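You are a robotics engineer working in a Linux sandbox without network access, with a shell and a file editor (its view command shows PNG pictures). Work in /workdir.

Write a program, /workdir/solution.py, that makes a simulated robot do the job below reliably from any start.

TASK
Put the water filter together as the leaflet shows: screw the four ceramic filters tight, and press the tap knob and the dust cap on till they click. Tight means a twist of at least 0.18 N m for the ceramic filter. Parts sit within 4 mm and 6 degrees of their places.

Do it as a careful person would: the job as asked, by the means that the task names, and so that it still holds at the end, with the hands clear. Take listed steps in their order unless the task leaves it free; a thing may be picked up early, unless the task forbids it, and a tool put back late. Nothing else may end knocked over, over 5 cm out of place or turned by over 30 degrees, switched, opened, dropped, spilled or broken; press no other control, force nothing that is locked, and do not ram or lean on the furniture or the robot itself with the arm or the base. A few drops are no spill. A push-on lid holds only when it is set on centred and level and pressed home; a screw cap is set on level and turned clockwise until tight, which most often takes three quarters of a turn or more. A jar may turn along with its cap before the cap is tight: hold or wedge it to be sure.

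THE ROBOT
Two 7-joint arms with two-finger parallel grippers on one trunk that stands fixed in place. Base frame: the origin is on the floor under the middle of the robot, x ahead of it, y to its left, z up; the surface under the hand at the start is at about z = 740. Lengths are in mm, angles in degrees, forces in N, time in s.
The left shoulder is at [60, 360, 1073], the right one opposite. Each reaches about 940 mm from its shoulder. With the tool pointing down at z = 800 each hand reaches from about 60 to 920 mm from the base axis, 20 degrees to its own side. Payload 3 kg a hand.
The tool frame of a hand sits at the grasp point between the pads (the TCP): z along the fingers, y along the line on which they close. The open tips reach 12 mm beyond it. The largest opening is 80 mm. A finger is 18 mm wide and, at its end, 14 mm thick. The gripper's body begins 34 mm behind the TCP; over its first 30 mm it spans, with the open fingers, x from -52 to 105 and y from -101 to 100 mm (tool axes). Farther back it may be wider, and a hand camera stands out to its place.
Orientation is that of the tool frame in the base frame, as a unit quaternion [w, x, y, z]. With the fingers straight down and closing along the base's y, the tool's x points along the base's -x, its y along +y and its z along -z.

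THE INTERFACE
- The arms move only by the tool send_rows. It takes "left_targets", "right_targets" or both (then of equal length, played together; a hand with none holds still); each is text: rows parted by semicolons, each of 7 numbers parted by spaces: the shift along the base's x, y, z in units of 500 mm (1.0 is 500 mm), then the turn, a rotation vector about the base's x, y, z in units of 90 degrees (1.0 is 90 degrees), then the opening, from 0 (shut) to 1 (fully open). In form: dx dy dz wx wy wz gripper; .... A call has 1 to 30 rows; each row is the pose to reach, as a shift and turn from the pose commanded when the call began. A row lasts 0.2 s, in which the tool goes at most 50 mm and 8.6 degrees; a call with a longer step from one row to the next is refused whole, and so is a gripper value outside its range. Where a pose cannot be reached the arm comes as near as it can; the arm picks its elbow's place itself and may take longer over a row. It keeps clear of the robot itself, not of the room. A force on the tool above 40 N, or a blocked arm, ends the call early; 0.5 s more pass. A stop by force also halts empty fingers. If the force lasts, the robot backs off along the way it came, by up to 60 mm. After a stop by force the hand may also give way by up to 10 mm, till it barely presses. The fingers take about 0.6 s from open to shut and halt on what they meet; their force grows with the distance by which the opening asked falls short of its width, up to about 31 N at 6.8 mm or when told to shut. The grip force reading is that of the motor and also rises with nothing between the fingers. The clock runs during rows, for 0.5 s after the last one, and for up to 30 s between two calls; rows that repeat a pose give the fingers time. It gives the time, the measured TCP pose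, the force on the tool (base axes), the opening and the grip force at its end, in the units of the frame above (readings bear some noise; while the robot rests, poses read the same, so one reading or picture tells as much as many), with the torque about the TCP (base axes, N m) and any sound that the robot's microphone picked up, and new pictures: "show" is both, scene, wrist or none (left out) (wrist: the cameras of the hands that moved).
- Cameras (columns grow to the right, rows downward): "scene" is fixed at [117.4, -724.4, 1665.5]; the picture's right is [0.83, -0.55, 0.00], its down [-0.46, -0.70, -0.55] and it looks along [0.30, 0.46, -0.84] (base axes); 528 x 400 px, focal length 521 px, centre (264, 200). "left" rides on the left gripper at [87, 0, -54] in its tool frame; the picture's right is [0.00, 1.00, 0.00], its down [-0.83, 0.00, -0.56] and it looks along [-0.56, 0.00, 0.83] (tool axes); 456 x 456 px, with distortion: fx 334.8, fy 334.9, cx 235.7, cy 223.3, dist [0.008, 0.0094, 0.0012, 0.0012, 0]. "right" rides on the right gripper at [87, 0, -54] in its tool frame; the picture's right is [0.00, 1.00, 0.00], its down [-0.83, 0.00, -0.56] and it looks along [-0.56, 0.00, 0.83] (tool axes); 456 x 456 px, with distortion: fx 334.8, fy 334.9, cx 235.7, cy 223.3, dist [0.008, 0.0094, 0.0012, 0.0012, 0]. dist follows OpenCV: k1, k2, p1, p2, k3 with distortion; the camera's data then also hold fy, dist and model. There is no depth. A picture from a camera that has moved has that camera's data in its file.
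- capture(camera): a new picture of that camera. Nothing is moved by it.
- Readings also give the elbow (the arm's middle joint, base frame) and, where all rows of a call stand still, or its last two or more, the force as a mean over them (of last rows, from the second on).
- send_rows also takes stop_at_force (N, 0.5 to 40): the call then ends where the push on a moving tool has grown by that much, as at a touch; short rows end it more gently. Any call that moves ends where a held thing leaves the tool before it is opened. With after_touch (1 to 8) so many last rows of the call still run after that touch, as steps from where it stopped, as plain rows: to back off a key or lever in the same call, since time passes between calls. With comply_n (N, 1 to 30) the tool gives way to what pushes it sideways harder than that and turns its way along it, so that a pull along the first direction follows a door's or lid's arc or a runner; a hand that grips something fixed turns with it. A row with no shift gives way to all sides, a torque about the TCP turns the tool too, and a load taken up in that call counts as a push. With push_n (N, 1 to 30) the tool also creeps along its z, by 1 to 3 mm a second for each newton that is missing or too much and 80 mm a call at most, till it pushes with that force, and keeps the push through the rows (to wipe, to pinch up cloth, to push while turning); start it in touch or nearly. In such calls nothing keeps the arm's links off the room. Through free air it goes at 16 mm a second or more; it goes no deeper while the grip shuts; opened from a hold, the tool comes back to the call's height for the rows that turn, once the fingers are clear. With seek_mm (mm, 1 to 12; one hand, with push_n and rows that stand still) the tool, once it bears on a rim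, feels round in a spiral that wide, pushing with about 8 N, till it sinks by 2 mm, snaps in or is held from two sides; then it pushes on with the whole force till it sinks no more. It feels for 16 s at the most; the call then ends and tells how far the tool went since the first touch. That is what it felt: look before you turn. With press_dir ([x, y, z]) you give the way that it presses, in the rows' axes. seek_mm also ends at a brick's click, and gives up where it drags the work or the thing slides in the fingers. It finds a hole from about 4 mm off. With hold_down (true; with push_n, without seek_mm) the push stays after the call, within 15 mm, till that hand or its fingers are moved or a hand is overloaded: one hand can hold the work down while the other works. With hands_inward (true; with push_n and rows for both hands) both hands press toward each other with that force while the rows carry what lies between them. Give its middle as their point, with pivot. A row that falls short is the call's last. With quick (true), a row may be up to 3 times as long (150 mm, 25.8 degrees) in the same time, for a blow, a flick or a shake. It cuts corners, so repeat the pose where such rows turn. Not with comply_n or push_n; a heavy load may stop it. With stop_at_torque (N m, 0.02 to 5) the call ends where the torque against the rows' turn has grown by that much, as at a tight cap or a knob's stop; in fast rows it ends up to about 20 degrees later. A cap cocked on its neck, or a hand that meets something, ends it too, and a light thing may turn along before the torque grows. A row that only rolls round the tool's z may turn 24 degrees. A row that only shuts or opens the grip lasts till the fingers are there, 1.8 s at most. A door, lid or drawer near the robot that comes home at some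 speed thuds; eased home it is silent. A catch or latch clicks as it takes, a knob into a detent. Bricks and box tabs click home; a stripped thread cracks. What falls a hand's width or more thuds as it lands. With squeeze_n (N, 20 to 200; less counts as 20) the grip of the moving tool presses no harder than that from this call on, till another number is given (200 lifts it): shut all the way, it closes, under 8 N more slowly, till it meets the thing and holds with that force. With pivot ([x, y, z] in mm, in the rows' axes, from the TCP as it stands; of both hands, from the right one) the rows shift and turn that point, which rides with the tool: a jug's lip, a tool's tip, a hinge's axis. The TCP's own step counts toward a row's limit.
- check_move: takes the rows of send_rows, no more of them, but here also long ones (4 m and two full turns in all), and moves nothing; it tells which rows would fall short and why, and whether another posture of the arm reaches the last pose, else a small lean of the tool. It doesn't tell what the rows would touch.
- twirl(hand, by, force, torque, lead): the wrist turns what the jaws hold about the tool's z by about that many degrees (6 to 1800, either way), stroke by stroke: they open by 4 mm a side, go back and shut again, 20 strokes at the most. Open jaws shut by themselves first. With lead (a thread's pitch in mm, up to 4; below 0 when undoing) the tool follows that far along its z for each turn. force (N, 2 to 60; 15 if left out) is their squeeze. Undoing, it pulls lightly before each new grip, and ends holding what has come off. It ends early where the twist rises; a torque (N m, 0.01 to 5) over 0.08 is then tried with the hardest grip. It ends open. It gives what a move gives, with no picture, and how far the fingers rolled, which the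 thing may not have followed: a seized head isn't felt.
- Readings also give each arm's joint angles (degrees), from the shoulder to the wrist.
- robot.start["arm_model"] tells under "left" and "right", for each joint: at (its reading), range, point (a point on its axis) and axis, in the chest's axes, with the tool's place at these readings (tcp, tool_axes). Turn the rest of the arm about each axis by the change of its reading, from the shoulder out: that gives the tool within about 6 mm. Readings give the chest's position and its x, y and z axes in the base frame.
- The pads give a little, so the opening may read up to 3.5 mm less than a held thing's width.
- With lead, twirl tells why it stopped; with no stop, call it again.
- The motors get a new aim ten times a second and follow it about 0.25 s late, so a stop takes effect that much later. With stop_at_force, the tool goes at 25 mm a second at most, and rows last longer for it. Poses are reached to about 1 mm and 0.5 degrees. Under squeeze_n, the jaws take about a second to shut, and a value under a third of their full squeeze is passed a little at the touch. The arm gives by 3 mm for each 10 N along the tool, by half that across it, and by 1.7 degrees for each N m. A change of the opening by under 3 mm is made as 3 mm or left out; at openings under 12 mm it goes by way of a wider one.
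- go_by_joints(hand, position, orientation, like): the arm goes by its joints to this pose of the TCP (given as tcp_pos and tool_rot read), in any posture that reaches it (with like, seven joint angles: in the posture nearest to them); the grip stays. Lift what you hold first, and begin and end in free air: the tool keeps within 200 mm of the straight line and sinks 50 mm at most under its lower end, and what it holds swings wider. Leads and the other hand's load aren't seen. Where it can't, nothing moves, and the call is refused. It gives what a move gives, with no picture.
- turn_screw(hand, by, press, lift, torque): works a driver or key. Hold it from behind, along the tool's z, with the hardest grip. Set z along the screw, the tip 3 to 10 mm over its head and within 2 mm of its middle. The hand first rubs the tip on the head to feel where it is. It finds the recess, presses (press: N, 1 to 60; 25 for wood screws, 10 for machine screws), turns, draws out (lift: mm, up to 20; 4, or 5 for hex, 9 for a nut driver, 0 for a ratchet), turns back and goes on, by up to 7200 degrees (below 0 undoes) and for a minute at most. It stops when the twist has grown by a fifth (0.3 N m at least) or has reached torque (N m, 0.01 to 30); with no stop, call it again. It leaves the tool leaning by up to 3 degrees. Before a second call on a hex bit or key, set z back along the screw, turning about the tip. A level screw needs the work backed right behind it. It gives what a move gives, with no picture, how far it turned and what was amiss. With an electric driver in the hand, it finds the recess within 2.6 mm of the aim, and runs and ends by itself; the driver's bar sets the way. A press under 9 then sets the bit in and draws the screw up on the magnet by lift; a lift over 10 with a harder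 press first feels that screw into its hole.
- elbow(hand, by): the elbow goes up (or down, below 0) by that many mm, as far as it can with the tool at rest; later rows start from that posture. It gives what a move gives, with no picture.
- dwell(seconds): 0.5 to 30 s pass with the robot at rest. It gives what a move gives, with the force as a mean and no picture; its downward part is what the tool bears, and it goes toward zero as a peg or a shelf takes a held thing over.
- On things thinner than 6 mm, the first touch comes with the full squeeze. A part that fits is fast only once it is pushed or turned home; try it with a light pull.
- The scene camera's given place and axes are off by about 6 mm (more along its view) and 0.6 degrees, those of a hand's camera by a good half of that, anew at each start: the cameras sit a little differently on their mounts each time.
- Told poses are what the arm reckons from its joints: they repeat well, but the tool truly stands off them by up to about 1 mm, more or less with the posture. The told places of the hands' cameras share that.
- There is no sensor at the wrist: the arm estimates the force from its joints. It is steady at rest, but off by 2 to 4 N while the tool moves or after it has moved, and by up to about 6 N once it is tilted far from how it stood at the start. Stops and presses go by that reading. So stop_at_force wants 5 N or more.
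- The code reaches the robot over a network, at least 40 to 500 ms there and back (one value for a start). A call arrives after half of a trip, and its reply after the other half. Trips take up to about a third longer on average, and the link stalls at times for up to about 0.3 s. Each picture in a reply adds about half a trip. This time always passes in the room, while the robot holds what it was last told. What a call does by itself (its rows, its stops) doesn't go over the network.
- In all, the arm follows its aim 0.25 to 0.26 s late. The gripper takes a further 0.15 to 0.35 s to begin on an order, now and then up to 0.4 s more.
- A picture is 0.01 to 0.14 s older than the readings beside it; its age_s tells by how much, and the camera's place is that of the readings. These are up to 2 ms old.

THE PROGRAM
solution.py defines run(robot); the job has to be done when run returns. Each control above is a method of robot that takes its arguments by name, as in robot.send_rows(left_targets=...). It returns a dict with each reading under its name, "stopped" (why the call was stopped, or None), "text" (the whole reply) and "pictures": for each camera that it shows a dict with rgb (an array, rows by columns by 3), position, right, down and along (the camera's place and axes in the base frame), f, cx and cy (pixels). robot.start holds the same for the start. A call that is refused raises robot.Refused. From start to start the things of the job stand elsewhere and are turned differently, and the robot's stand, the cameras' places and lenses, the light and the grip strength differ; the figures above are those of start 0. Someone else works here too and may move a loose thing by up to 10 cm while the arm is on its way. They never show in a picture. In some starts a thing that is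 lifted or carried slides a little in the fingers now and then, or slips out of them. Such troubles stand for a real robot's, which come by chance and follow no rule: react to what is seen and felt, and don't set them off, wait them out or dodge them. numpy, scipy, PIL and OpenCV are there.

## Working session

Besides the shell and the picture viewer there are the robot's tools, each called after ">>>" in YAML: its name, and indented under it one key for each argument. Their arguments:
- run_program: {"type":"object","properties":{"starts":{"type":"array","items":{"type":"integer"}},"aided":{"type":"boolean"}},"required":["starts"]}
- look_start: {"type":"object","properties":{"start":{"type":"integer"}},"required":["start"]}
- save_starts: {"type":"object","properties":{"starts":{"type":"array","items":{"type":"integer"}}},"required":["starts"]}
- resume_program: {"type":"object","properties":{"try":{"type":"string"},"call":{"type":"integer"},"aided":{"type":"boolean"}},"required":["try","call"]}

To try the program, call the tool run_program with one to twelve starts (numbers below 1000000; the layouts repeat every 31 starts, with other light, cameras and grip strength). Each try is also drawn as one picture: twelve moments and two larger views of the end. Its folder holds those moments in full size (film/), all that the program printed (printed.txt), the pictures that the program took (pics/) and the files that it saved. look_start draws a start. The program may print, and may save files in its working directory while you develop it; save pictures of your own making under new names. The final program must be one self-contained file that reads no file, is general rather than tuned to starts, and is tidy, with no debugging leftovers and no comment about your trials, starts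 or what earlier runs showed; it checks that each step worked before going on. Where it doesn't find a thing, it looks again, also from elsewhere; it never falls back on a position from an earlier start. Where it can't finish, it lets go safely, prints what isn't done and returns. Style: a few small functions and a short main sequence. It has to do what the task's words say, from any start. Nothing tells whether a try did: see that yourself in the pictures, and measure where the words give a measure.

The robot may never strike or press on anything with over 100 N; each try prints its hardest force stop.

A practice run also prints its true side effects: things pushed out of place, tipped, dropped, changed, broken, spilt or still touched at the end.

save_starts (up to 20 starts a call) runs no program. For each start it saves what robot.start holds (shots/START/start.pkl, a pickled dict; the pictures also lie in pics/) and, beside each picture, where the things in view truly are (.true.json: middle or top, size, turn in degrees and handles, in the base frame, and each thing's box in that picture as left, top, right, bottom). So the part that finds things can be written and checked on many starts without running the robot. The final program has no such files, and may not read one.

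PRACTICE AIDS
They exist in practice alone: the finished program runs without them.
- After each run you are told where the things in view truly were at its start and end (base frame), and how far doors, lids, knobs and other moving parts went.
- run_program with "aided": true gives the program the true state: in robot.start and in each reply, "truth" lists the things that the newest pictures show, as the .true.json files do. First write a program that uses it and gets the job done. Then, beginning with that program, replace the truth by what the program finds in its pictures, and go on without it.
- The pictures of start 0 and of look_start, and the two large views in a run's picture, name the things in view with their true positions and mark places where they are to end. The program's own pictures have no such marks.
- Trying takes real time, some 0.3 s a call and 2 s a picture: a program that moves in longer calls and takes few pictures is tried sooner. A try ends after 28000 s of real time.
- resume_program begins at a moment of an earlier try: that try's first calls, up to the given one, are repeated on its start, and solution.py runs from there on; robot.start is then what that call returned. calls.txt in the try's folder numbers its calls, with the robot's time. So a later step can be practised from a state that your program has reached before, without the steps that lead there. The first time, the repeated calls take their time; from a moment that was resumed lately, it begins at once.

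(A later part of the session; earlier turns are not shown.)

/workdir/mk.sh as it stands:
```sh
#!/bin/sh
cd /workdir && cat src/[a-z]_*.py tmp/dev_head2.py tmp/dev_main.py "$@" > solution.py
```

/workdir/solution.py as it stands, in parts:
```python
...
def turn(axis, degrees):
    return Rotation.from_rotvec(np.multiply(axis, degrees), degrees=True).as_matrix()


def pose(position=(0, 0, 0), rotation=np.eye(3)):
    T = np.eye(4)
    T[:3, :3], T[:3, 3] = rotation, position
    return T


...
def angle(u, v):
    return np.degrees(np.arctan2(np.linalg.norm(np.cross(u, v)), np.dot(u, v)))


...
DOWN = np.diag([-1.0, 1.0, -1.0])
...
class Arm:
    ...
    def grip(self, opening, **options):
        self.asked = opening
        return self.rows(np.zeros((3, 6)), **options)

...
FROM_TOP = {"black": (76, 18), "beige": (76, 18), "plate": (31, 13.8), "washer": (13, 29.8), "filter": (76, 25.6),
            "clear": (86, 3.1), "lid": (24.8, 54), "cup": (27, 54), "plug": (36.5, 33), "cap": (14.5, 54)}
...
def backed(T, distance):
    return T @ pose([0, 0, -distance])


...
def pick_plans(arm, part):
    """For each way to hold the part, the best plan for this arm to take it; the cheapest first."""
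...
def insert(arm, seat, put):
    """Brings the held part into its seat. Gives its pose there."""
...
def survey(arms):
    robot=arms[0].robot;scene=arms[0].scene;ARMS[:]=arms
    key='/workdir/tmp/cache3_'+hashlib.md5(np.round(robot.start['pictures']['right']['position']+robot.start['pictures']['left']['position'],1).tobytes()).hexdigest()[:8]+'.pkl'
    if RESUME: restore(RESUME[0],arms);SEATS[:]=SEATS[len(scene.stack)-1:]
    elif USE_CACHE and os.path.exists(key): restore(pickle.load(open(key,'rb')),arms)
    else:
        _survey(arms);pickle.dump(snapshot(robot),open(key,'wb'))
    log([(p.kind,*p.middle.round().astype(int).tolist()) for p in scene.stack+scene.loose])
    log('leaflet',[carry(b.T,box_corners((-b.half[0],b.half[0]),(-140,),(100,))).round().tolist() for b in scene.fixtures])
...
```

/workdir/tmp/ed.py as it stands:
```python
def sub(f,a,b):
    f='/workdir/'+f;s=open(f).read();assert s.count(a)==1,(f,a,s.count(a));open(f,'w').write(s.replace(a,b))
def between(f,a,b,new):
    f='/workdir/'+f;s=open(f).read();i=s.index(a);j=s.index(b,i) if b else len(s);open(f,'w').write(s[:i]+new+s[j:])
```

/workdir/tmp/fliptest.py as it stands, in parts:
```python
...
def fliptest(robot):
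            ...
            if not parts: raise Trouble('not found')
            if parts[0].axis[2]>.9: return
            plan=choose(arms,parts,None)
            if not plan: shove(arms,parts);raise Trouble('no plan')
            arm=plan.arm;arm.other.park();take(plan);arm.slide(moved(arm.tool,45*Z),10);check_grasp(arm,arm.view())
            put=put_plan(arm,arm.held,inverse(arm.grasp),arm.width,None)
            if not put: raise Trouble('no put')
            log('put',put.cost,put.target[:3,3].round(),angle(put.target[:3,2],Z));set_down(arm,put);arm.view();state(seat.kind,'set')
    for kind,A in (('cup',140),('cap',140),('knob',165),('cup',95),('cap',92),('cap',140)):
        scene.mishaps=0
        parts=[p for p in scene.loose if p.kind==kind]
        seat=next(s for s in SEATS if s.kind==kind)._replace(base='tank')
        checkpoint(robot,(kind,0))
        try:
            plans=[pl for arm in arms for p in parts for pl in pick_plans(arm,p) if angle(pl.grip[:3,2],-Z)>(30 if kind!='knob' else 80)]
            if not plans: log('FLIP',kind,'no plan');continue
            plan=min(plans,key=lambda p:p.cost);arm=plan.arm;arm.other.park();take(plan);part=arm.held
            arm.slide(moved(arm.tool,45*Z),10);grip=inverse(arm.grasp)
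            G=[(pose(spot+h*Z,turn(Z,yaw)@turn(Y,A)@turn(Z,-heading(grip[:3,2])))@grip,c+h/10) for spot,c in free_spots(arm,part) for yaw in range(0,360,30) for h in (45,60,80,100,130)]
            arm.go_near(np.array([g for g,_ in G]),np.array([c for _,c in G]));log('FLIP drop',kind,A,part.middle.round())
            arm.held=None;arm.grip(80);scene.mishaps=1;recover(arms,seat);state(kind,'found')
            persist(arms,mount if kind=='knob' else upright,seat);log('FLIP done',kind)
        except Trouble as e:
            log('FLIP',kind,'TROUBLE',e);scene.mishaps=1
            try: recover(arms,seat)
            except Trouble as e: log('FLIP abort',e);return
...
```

```bash
cd /workdir; for d in runs/033*; do echo $d; grep -vE '==|leaflet|truth-est|base tank|^ *[0-9]+ \[\(' $d/log.txt | cut -c1-170; done
```

```text
runs/033_start139
   1 FLIP cup no plan
   2 FLIP cap no plan
v0   5 look knob 0.62 0.68 [ 0.6 -0.3 -1.8  1.3  2.4  0.8]
v1   5 look knob 0.56 0.56 [ 0.9  0.4 -1.8 -0.8 -8.6 -3.8]
   5 gripped 33.5 34 [0.2 0.  2.9]
   6 FLIP drop knob 165 [ 403. -254.  862.]
   7   call 19 go_by_joints {'hand': 'right'} |  ['heard: thud'] [0.7, 0.9, 0.5] [ 387.9 -258.4  976.2]
  17 FLIP knob found truth [([379, -229, 766], 180)] est [([379, -229, 766], 180)]
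  19 plan knob [ 379. -229.  766.] 31.2 7.97 left 145.0 [ 99.  33. -33. 119. -43.  18.  99.]
v6  20 look knob 0.73 0.73 [ 2.7 -0.4 -0.1 -0.  -0.   0. ]
v7  21 look knob 0.65 0.61 [-0.6 -0.1  0.3  0.  -0.  -0. ]
  21 gripped 12.7 14.4 [-0.6  0.   0.6]
v8  21 grasp knob 0.55 [ 0.1  0.   0.1 -0.   0.   0. ] opening 12.7
  21 put 23.06 False [325. 202. 762.] [ 43.   8.  10. 164. -92.  56.  -9.]
v9  22 grasp knob 0.64 [ 0.4  0.1 -0.5 -0.   0.   0. ] opening 12.7
  22 down [ 0.2 -0.1 -1.   0.1 -0.3  0.1]
  23 plan knob [340. 210. 762.] 5.75 3.8 left 72.0 [  29.   -2.  -10.  158.   22.   38. -150.]
v12  25 look knob 0.52 0.52 [ 1.9 -3.6 -0.2  0.  -0.  -3.5]
v13  25 look knob 0.7 0.61 [-0.8 -0.  -0.3  0.  -0.  -2.3]
  25 gripped 24.8 25.6 [-0.3  0.   0.1]
v14  25 grasp knob 0.57 [ 0. -0.  0.  0. -0. -0.] opening 24.8
  26 put 2.69 True [444.  70. 813.] [ 53.  18.   5. 139. -87.  74. -24.]
v15  27 grasp knob 0.58 [-0.2 -0.   0.1 -0.  -0.  -0. ] opening 24.8
v16  27 grasp knob 0.54 [-0. -0. -0.  0. -0.  0.] opening 24.8
  27   call 81 send_rows {'stop_at_force': 10} | stopped in row 14 (left hand): the force on the tool changed by as much as was asked; the comma [] [-2.4, -0.6, 0.4] [440
  27 down [-0.1  0.1  1.9 -0.1 -0.1  0. ] 0.4
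  27   call 82 send_rows {'stop_at_force': 26} | stopped in row 10 (left hand): the force on the tool changed by as much as was asked; the comma [] [-2.5, 1.7, -0.4] [440
  27   call 83 send_rows {} |  ['heard: snap'] [-1.1, -0.6, -1.5] [440.5  68.6 843.7]
v17v18  27 inspect knob 0.65 [ 0.8  0.5  0.  -0.   0.   0. ]
  27 FLIP done knob
  29 FLIP cup no plan
  30 FLIP cap no plan
  31 FLIP cap no plan
runs/033_start140
   1 FLIP cup no plan
   2 FLIP cap no plan
v0   5 look knob 0.63 0.63 [-0.2 -0.2 -0.1  0.   0.   0.1]
v1   5 look knob 0.58 0.51 [ 0.1 -0.1 -0.6  0.   0.   0.2]
   5   call 7 send_rows {'stop_at_force': 10} | stopped in row 9 (right hand): the force on the tool changed by as much as was asked; the comma [] [0.3, 0.1, 0.9] [ 359.3
   5 FLIP knob TROUBLE the hand did not get to the knob
  14 FLIP cup no plan
  15 FLIP cap no plan
  16 FLIP cap no plan
runs/033_start141
   1 FLIP cup no plan
   3 FLIP cap no plan
v0   5 look knob 0.73 0.79 [ 0.4 -1.8 -2.2 -1.1 -0.8 -0. ]
v1   5 look knob 0.77 0.74 [ 0.3 -0.4  1.1  1.1  0.8  0.1]
   5 gripped 24.6 25.6 [0.  0.  0.2]
   6 FLIP drop knob 165 [ 462. -393.  863.]
   6   call 16 send_rows {} |  ['heard: thud'] [0.2, -0.5, -0.3] [ 463.4 -395.9  851.8]
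  16 FLIP knob found truth [([471, -409, 766], 180)] est [([471, -409, 766], 180)]
  19 plan knob [ 471. -409.  766.] 28.09 5.52 right 145.0 [ -15.   23.    1.  119.   12.   71. -167.]
v6  20 look knob 0.7 0.7 [ 1.  -0.2 -0.8  0.   0.  -0. ]
v7  20 look knob 0.7 0.66 [-0.5  0.2 -0.4  0.  -0.  -0. ]
  20 gripped 12.8 14.4 [0.6 0.  0.8]
v8  20 grasp knob 0.66 [-0.5 -0.3 -0.8  0.   0.  -0. ] opening 12.8
  20 put 19.82 False [ 468. -405.  762.] [-21.  29.   1. 124.  32.  76.  18.]
v9  22 grasp knob 0.71 [ 0.1 -0.  -0.1  0.  -0.  -0. ] opening 12.8
  22 down [-0.  -0.1 -1.3  0.  -0.   0.2]
  22 plan knob [ 460. -390.  762.] 6.66 2.9 right 90.0 [ 13.   2. -16. 157.   1.  21.  56.]
v12  25 look knob 0.22 0.22 [ 2.2  2.9 -0.  -0.  -0.   1.6]
  25 TROUBLE the knob is not where it was
  31 plan knob [ 466. -387.  762.] 7.34 3.42 right 90.0 [ 13.   2. -16. 156.   1.  22.  59.]
v19  33 look knob 0.75 0.75 [ 0.1  0.2 -0.2  0.   0.   0.5]
v20  33 look knob 0.75 0.71 [-0.1 -0.1 -0.5 -0.  -0.  -0.1]
  33 gripped 24.4 25.6 [-0.1 -0.  -0.8]
v21  33 grasp knob 0.57 [-0.   0.   0.8  0.   0.  -0. ] opening 24.4
  33 put 4.97 True [492.  19. 810.] [ 62.  37.   1. 119. -92.  89. -25.]
v22  34 grasp knob 0.61 [-0.2 -0.   0.1  0.   0.  -0. ] opening 24.4
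v23  35 grasp knob 0.66 [-0.2 -0.   0.   0.   0.  -0. ] opening 24.4
  35   call 112 send_rows {'stop_at_force': 10} | stopped in row 14 (right hand): the force on the tool changed by as much as was asked; the comm [] [0.0, -0.8, 0.0] [488
  35 down [-0.4  0.7  3.2  0.3 -0.2 -0.1] 0.0
  35   call 113 send_rows {'stop_at_force': 26} | stopped in row 12 (right hand): the force on the tool changed by as much as was asked; the comm ['heard: snap'] [-2.5, -
  35 FLIP done knob
  36 FLIP cup no plan
  38 FLIP cap no plan
  39 FLIP cap no plan
runs/033_start144
v0   2 look cup 0.87 0.87 [-0.4  0.5 -0.1 -0.  -0.   0. ]
v1   2 look cup 0.79 0.78 [ 0.2 -0.2 -0.8  0.  -0.   0. ]
   2 gripped 52.8 54 [0.8 0.  0.3]
   2 FLIP cup TROUBLE the right arm cannot get there
v2   3 grasp cup 0.5 [-0.2 -0.  -0.1 -0.1 -1.9 -0.1] opening 52.5
   3 down [ 0.1 -0.5 -0.5 -0.1  0.1 -0. ]
  10 FLIP cap no plan
v7  12 look knob 0.73 0.73 [-1.   0.1 -0.3 -0.   0.   0.5]
v8  13 look knob 0.73 0.71 [ 0.1 -0.1  0.3 -0.   0.   0.1]
  13 gripped 24.6 25.6 [-0.1  0.   0.4]
  13 FLIP knob TROUBLE the left arm cannot get there
v9  14 grasp knob 0.65 [ 0.   0.1  0.2 -0.   0.  -0. ] opening 24.6
  14   call 48 send_rows {'stop_at_force': 8} | stopped in row 14 (left hand): the force on the tool changed by as much as was asked; the comma [] [0.9, 0.2, 0.6] [508.8 
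  14 down [-0.1  0.4 -0.4  0.  -0.1 -0.1]
v14  24 look cup 0.84 0.84 [-0.3 -1.4  0.2  0.  -0.   0. ]
v15  24 look cup 0.84 0.85 [-0.2 -0.2  0.5 -0.   0.   0. ]
  24 gripped 52.5 54 [ 0.1 -0.   0.1]
  25 FLIP drop cup 95 [467. 102. 848.]
  37 FLIP cup found truth [([447, 66, 762], 0)] est [([446, 66, 763], 0)]
  37 FLIP done cup
  39 FLIP cap no plan
  40 FLIP cap no plan
```

```bash
cd /workdir; python - <<'E'
import sys;sys.path.insert(0,'/workdir/tmp')
from ed import *
sub('tmp/fliptest.py','''            plans=[pl for arm in arms for p in parts for pl in pick_plans(arm,p) if angle(pl.grip[:3,2],-Z)>(30 if kind!='knob' else 80)]
''','''            old=grips;globals()['grips']=lambda p:[(backed(pose([0,0,FROM_TOP[kind][0]-9],turn(Y,s)@DOWN),9+b),54,b/2) for s in (-50,50) for b in (0,3)]
            plans=[pl for arm in arms for p in parts for pl in pick_plans(arm,p)];globals()['grips']=old
''')
sub('tmp/fliptest.py',"(('cup',140),('cap',140),('knob',165),('cup',95),('cap',92),('cap',140))","(('cup',140),('cap',135),('cup',100),('cap',92),('cup',140),('cap',135))")
sub('tmp/fliptest.py',"for h in (45,60,80,100,130)]","for h in (35,45,60,80,100,130,160)]")
E
./mk.sh tmp/fliptest.py; python -m py_compile solution.py
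```

```text
(no output)
```

>>> run_program:
  starts: [139,140,141,144]
  aided: true

```text
start 139: the program ran to its end; ended at 649 s after 287 calls; force stops 0; side effects: none; picture: runs/034_start139/film.png
truly, at the start (base frame, mm): steel filter tank middle [522.0, 70.0, 819.0], turned -90.0 degrees; black cartridge middle [500.0, -112.0, 789.0], turned 57.0 degrees; beige cartridge middle [537.0, -450.0, 780.0], turned 176.0 degrees; blue filter plate middle [568.0, 260.0, 769.0], turned -90.0 degrees; red rubber washer middle [296.0, 88.0, 751.0], turned 123.0 degrees; red rubber washer middle [646.0, -253.0, 753.0], turned 8.0 degrees; red rubber washer middle [430.0, -457.0, 744.0], turned 172.0 degrees; red rubber washer middle [354.0, -159.0, 753.0], turned 148.0 degrees; clear upper tank middle [621.0, 458.0, 798.0], turned -134.0 degrees; blue filter lid middle [392.0, 360.0, 762.0], turned -90.0 degrees; white filler cup middle [333.0, -25.0, 762.0], turned -108.0 degrees; red tap knob middle [578.0, -282.0, 762.0], turned 69.0 degrees; ceramic filter middle [423.0, -44.0, 768.0], turned -108.0 degrees; ceramic filter middle [530.0, -411.0, 759.0], turned 89.0 degrees; ceramic filter middle [589.0, -343.0, 768.0], turned -17.0 degrees; ceramic filter middle [332.0, -340.0, 768.0], turned 80.0 degrees
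truly, at the end (base frame, mm): black cartridge middle [500.0, -112.0, 789.0], turned 57.0 degrees; beige cartridge middle [537.0, -450.0, 780.0], turned 176.0 degrees; red rubber washer middle [646.0, -253.0, 753.0], turned 8.0 degrees; red rubber washer middle [430.0, -457.0, 744.0], turned 172.0 degrees; clear upper tank middle [621.0, 458.0, 798.0], turned -134.0 degrees; white filler cup middle [459.0, -230.0, 762.0], turned -112.0 degrees; yellow felt plug middle [400.0, 526.0, 766.0], turned 58.0 degrees; red tap knob middle [578.0, -282.0, 762.0], turned 69.0 degrees; ceramic filter middle [530.0, -411.0, 759.0], turned 89.0 degrees; ceramic filter middle [589.0, -343.0, 768.0], turned -17.0 degrees; ceramic filter middle [332.0, -340.0, 768.0], turned 80.0 degrees; green painted board middle [480.0, 70.0, 744.0], turned -90.0 degrees; filter leaflet middle [816.0, -213.0, 873.0], turned -84.0 degrees
Trouble: the cup is not where it was
Trouble: no plan
Trouble: the cup is not where it was

start 140: the program ran to its end; ended at 809 s after 382 calls; force stops 2, the hardest at 40 N; side effects: none; picture: runs/034_start140/film.png
truly, at the start (base frame, mm): steel filter tank middle [522.0, 20.0, 819.0], turned -90.0 degrees; black cartridge middle [317.0, 42.0, 789.0], turned -55.0 degrees; beige cartridge middle [305.0, -195.0, 789.0], turned 161.0 degrees; blue filter plate middle [583.0, 192.0, 769.0], turned 2.0 degrees; red rubber washer middle [532.0, -161.0, 753.0], turned 86.0 degrees; red rubber washer middle [315.0, -365.0, 753.0], turned 162.0 degrees; red rubber washer middle [325.0, -65.0, 753.0], turned -16.0 degrees; red rubber washer middle [423.0, -178.0, 753.0], turned 123.0 degrees; clear upper tank middle [505.0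, 492.0, 797.0], turned -177.0 degrees; blue filter lid middle [392.0, 310.0, 762.0], turned -90.0 degrees; white filler cup middle [411.0, 184.0, 762.0], turned -157.0 degrees; red tap knob middle [355.0, -476.0, 753.0], turned 109.0 degrees; ceramic filter middle [388.0, -298.0, 768.0], turned -5.0 degrees; ceramic filter middle [538.0, -250.0, 768.0], turned -13.0 degrees; ceramic filter middle [489.0, -493.0, 759.0], turned -146.0 degrees; ceramic filter middle [469.0, -255.0, 768.0], turned 116.0 degrees
truly, at the end (base frame, mm): steel filter tank middle [523.0, 20.0, 819.0], turned -90.0 degrees; black cartridge middle [317.0, 42.0, 789.0], turned -55.0 degrees; beige cartridge middle [305.0, -195.0, 789.0], turned 161.0 degrees; blue filter plate middle [583.0, 192.0, 769.0], turned 2.0 degrees; red rubber washer middle [532.0, -161.0, 753.0], turned 86.0 degrees; red rubber washer middle [315.0, -365.0, 753.0], turned 162.0 degrees; red rubber washer middle [325.0, -65.0, 753.0], turned -16.0 degrees; red rubber washer middle [423.0, -178.0, 753.0], turned 123.0 degrees; blue filter lid middle [389.0, 314.0, 762.0], turned -88.0 degrees; white filler cup middle [400.0, 131.0, 762.0], turned 117.0 degrees; red tap knob middle [355.0, -476.0, 753.0], turned 109.0 degrees; ceramic filter middle [388.0, -298.0, 768.0], turned -5.0 degrees; ceramic filter middle [538.0, -250.0, 768.0], turned -13.0 degrees; ceramic filter middle [489.0, -493.0, 759.0], turned -146.0 degrees; ceramic filter middle [469.0, -255.0, 768.0], turned 116.0 degrees; black dust cap middle [600.0, -396.0, 759.0], turned -33.0 degrees
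Trouble: the cup is not where it was
Trouble: no plan
Trouble: no plan

start 141: the program ran to its end; ended at 918 s after 401 calls; force stops 2, the hardest at 40 N; side effects: none; picture: runs/034_start141/film.png
truly, at the start (base frame, mm): steel filter tank middle [572.0, 20.0, 819.0], turned -90.0 degrees; black cartridge middle [389.0, -154.0, 789.0], turned -165.0 degrees; beige cartridge middle [483.0, -239.0, 789.0], turned 99.0 degrees; blue filter plate middle [661.0, 210.0, 769.0], turned 9.0 degrees; red rubber washer middle [523.0, -100.0, 753.0], turned -66.0 degrees; red rubber washer middle [343.0, -252.0, 750.0], turned -32.0 degrees; red rubber washer middle [593.0, -162.0, 753.0], turned 129.0 degrees; red rubber washer middle [451.0, -506.0, 744.0], turned 77.0 degrees; clear upper tank middle [618.0, 504.0, 796.0], turned 172.0 degrees; blue filter lid middle [419.0, 389.0, 762.0], turned -11.0 degrees; white filler cup middle [411.0, 90.0, 762.0], turned 146.0 degrees; yellow felt plug middle [364.0, 167.0, 766.0], turned -93.0 degrees; red tap knob middle [557.0, -468.0, 753.0], turned 126.0 degrees; ceramic filter middle [369.0, -58.0, 767.0], turned -145.0 degrees; ceramic filter middle [653.0, -91.0, 767.0], turned -85.0 degrees; ceramic filter middle [387.0, -315.0, 767.0], turned 72.0 degrees
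truly, at the end (base frame, mm): steel filter tank middle [572.0, 20.0, 819.0], turned -90.0 degrees; black cartridge middle [389.0, -154.0, 789.0], turned -165.0 degrees; beige cartridge middle [483.0, -239.0, 789.0], turned 99.0 degrees; blue filter plate middle [661.0, 210.0, 769.0], turned 9.0 degrees; red rubber washer middle [523.0, -100.0, 753.0], turned -66.0 degrees; red rubber washer middle [343.0, -252.0, 750.0], turned -32.0 degrees; red rubber washer middle [593.0, -162.0, 753.0], turned 129.0 degrees; red rubber washer middle [451.0, -506.0, 744.0], turned 77.0 degrees; clear upper tank middle [618.0, 504.0, 796.0], turned 172.0 degrees; blue filter lid middle [419.0, 389.0, 762.0], turned -11.0 degrees; white filler cup middle [480.0, 171.0, 762.0], turned -49.0 degrees; yellow felt plug middle [356.0, 165.0, 766.0], turned -92.0 degrees; red tap knob middle [557.0, -468.0, 753.0], turned 126.0 degrees; ceramic filter middle [370.0, -57.0, 767.0], turned -145.0 degrees; ceramic filter middle [652.0, -89.0, 768.0], turned -85.0 degrees; ceramic filter middle [388.0, -313.0, 768.0], turned 72.0 degrees
Trouble: no plan
Trouble: no plan
Trouble: no plan

start 144: the program ran to its end; ended at 944 s after 388 calls; force stops 0; side effects: none; picture: runs/034_start144/film.png
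truly, at the start (base frame, mm): steel filter tank middle [523.0, -30.0, 819.0], turned -90.0 degrees; black cartridge middle [341.0, -193.0, 789.0], turned -23.0 degrees; beige cartridge middle [366.0, -36.0, 789.0], turned 149.0 degrees; blue filter plate middle [636.0, 146.0, 769.0], turned -179.0 degrees; red rubber washer middle [370.0, -126.0, 753.0], turned -54.0 degrees; red rubber washer middle [508.0, -351.0, 753.0], turned -22.0 degrees; red rubber washer middle [326.0, -486.0, 753.0], turned -46.0 degrees; red rubber washer middle [302.0, -379.0, 753.0], turned 90.0 degrees; clear upper tank middle [617.0, 409.0, 796.0], turned -51.0 degrees; blue filter lid middle [370.0, 204.0, 762.0], turned -89.0 degrees; white filler cup middle [355.0, 44.0, 762.0], turned -56.0 degrees; yellow felt plug middle [425.0, 379.0, 766.0], turned -52.0 degrees; red tap knob middle [454.0, -245.0, 762.0], turned 11.0 degrees; ceramic filter middle [593.0, -175.0, 767.0], turned 98.0 degrees; ceramic filter middle [459.0, -437.0, 767.0], turned -156.0 degrees; ceramic filter middle [388.0, -303.0, 767.0], turned -74.0 degrees
truly, at the end (base frame, mm): steel filter tank middle [522.0, -30.0, 819.0], turned -90.0 degrees; black cartridge middle [339.0, -193.0, 789.0], turned -20.0 degrees; beige cartridge middle [366.0, -36.0, 789.0], turned 149.0 degrees; blue filter plate middle [636.0, 146.0, 769.0], turned -179.0 degrees; red rubber washer middle [370.0, -126.0, 753.0], turned -54.0 degrees; red rubber washer middle [508.0, -351.0, 753.0], turned -22.0 degrees; red rubber washer middle [326.0, -486.0, 753.0], turned -46.0 degrees; red rubber washer middle [302.0, -379.0, 753.0], turned 90.0 degrees; clear upper tank middle [617.0, 409.0, 796.0], turned -51.0 degrees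; blue filter lid middle [370.0, 204.0, 762.0], turned -89.0 degrees; white filler cup middle [545.0, -272.0, 762.0], turned 175.0 degrees; yellow felt plug middle [425.0, 379.0, 766.0], turned -52.0 degrees; red tap knob middle [453.0, -243.0, 762.0], turned 100.0 degrees; ceramic filter middle [582.0, -114.0, 768.0], turned -77.0 degrees; ceramic filter middle [461.0, -437.0, 768.0], turned -156.0 degrees; ceramic filter middle [387.0, -301.0, 768.0], turned -74.0 degrees
Trouble: no plan
Trouble: no plan
Trouble: no plan
Trouble: the hand did not get to the cup
Trouble: no plan
Trouble: the cup is not where it was
```

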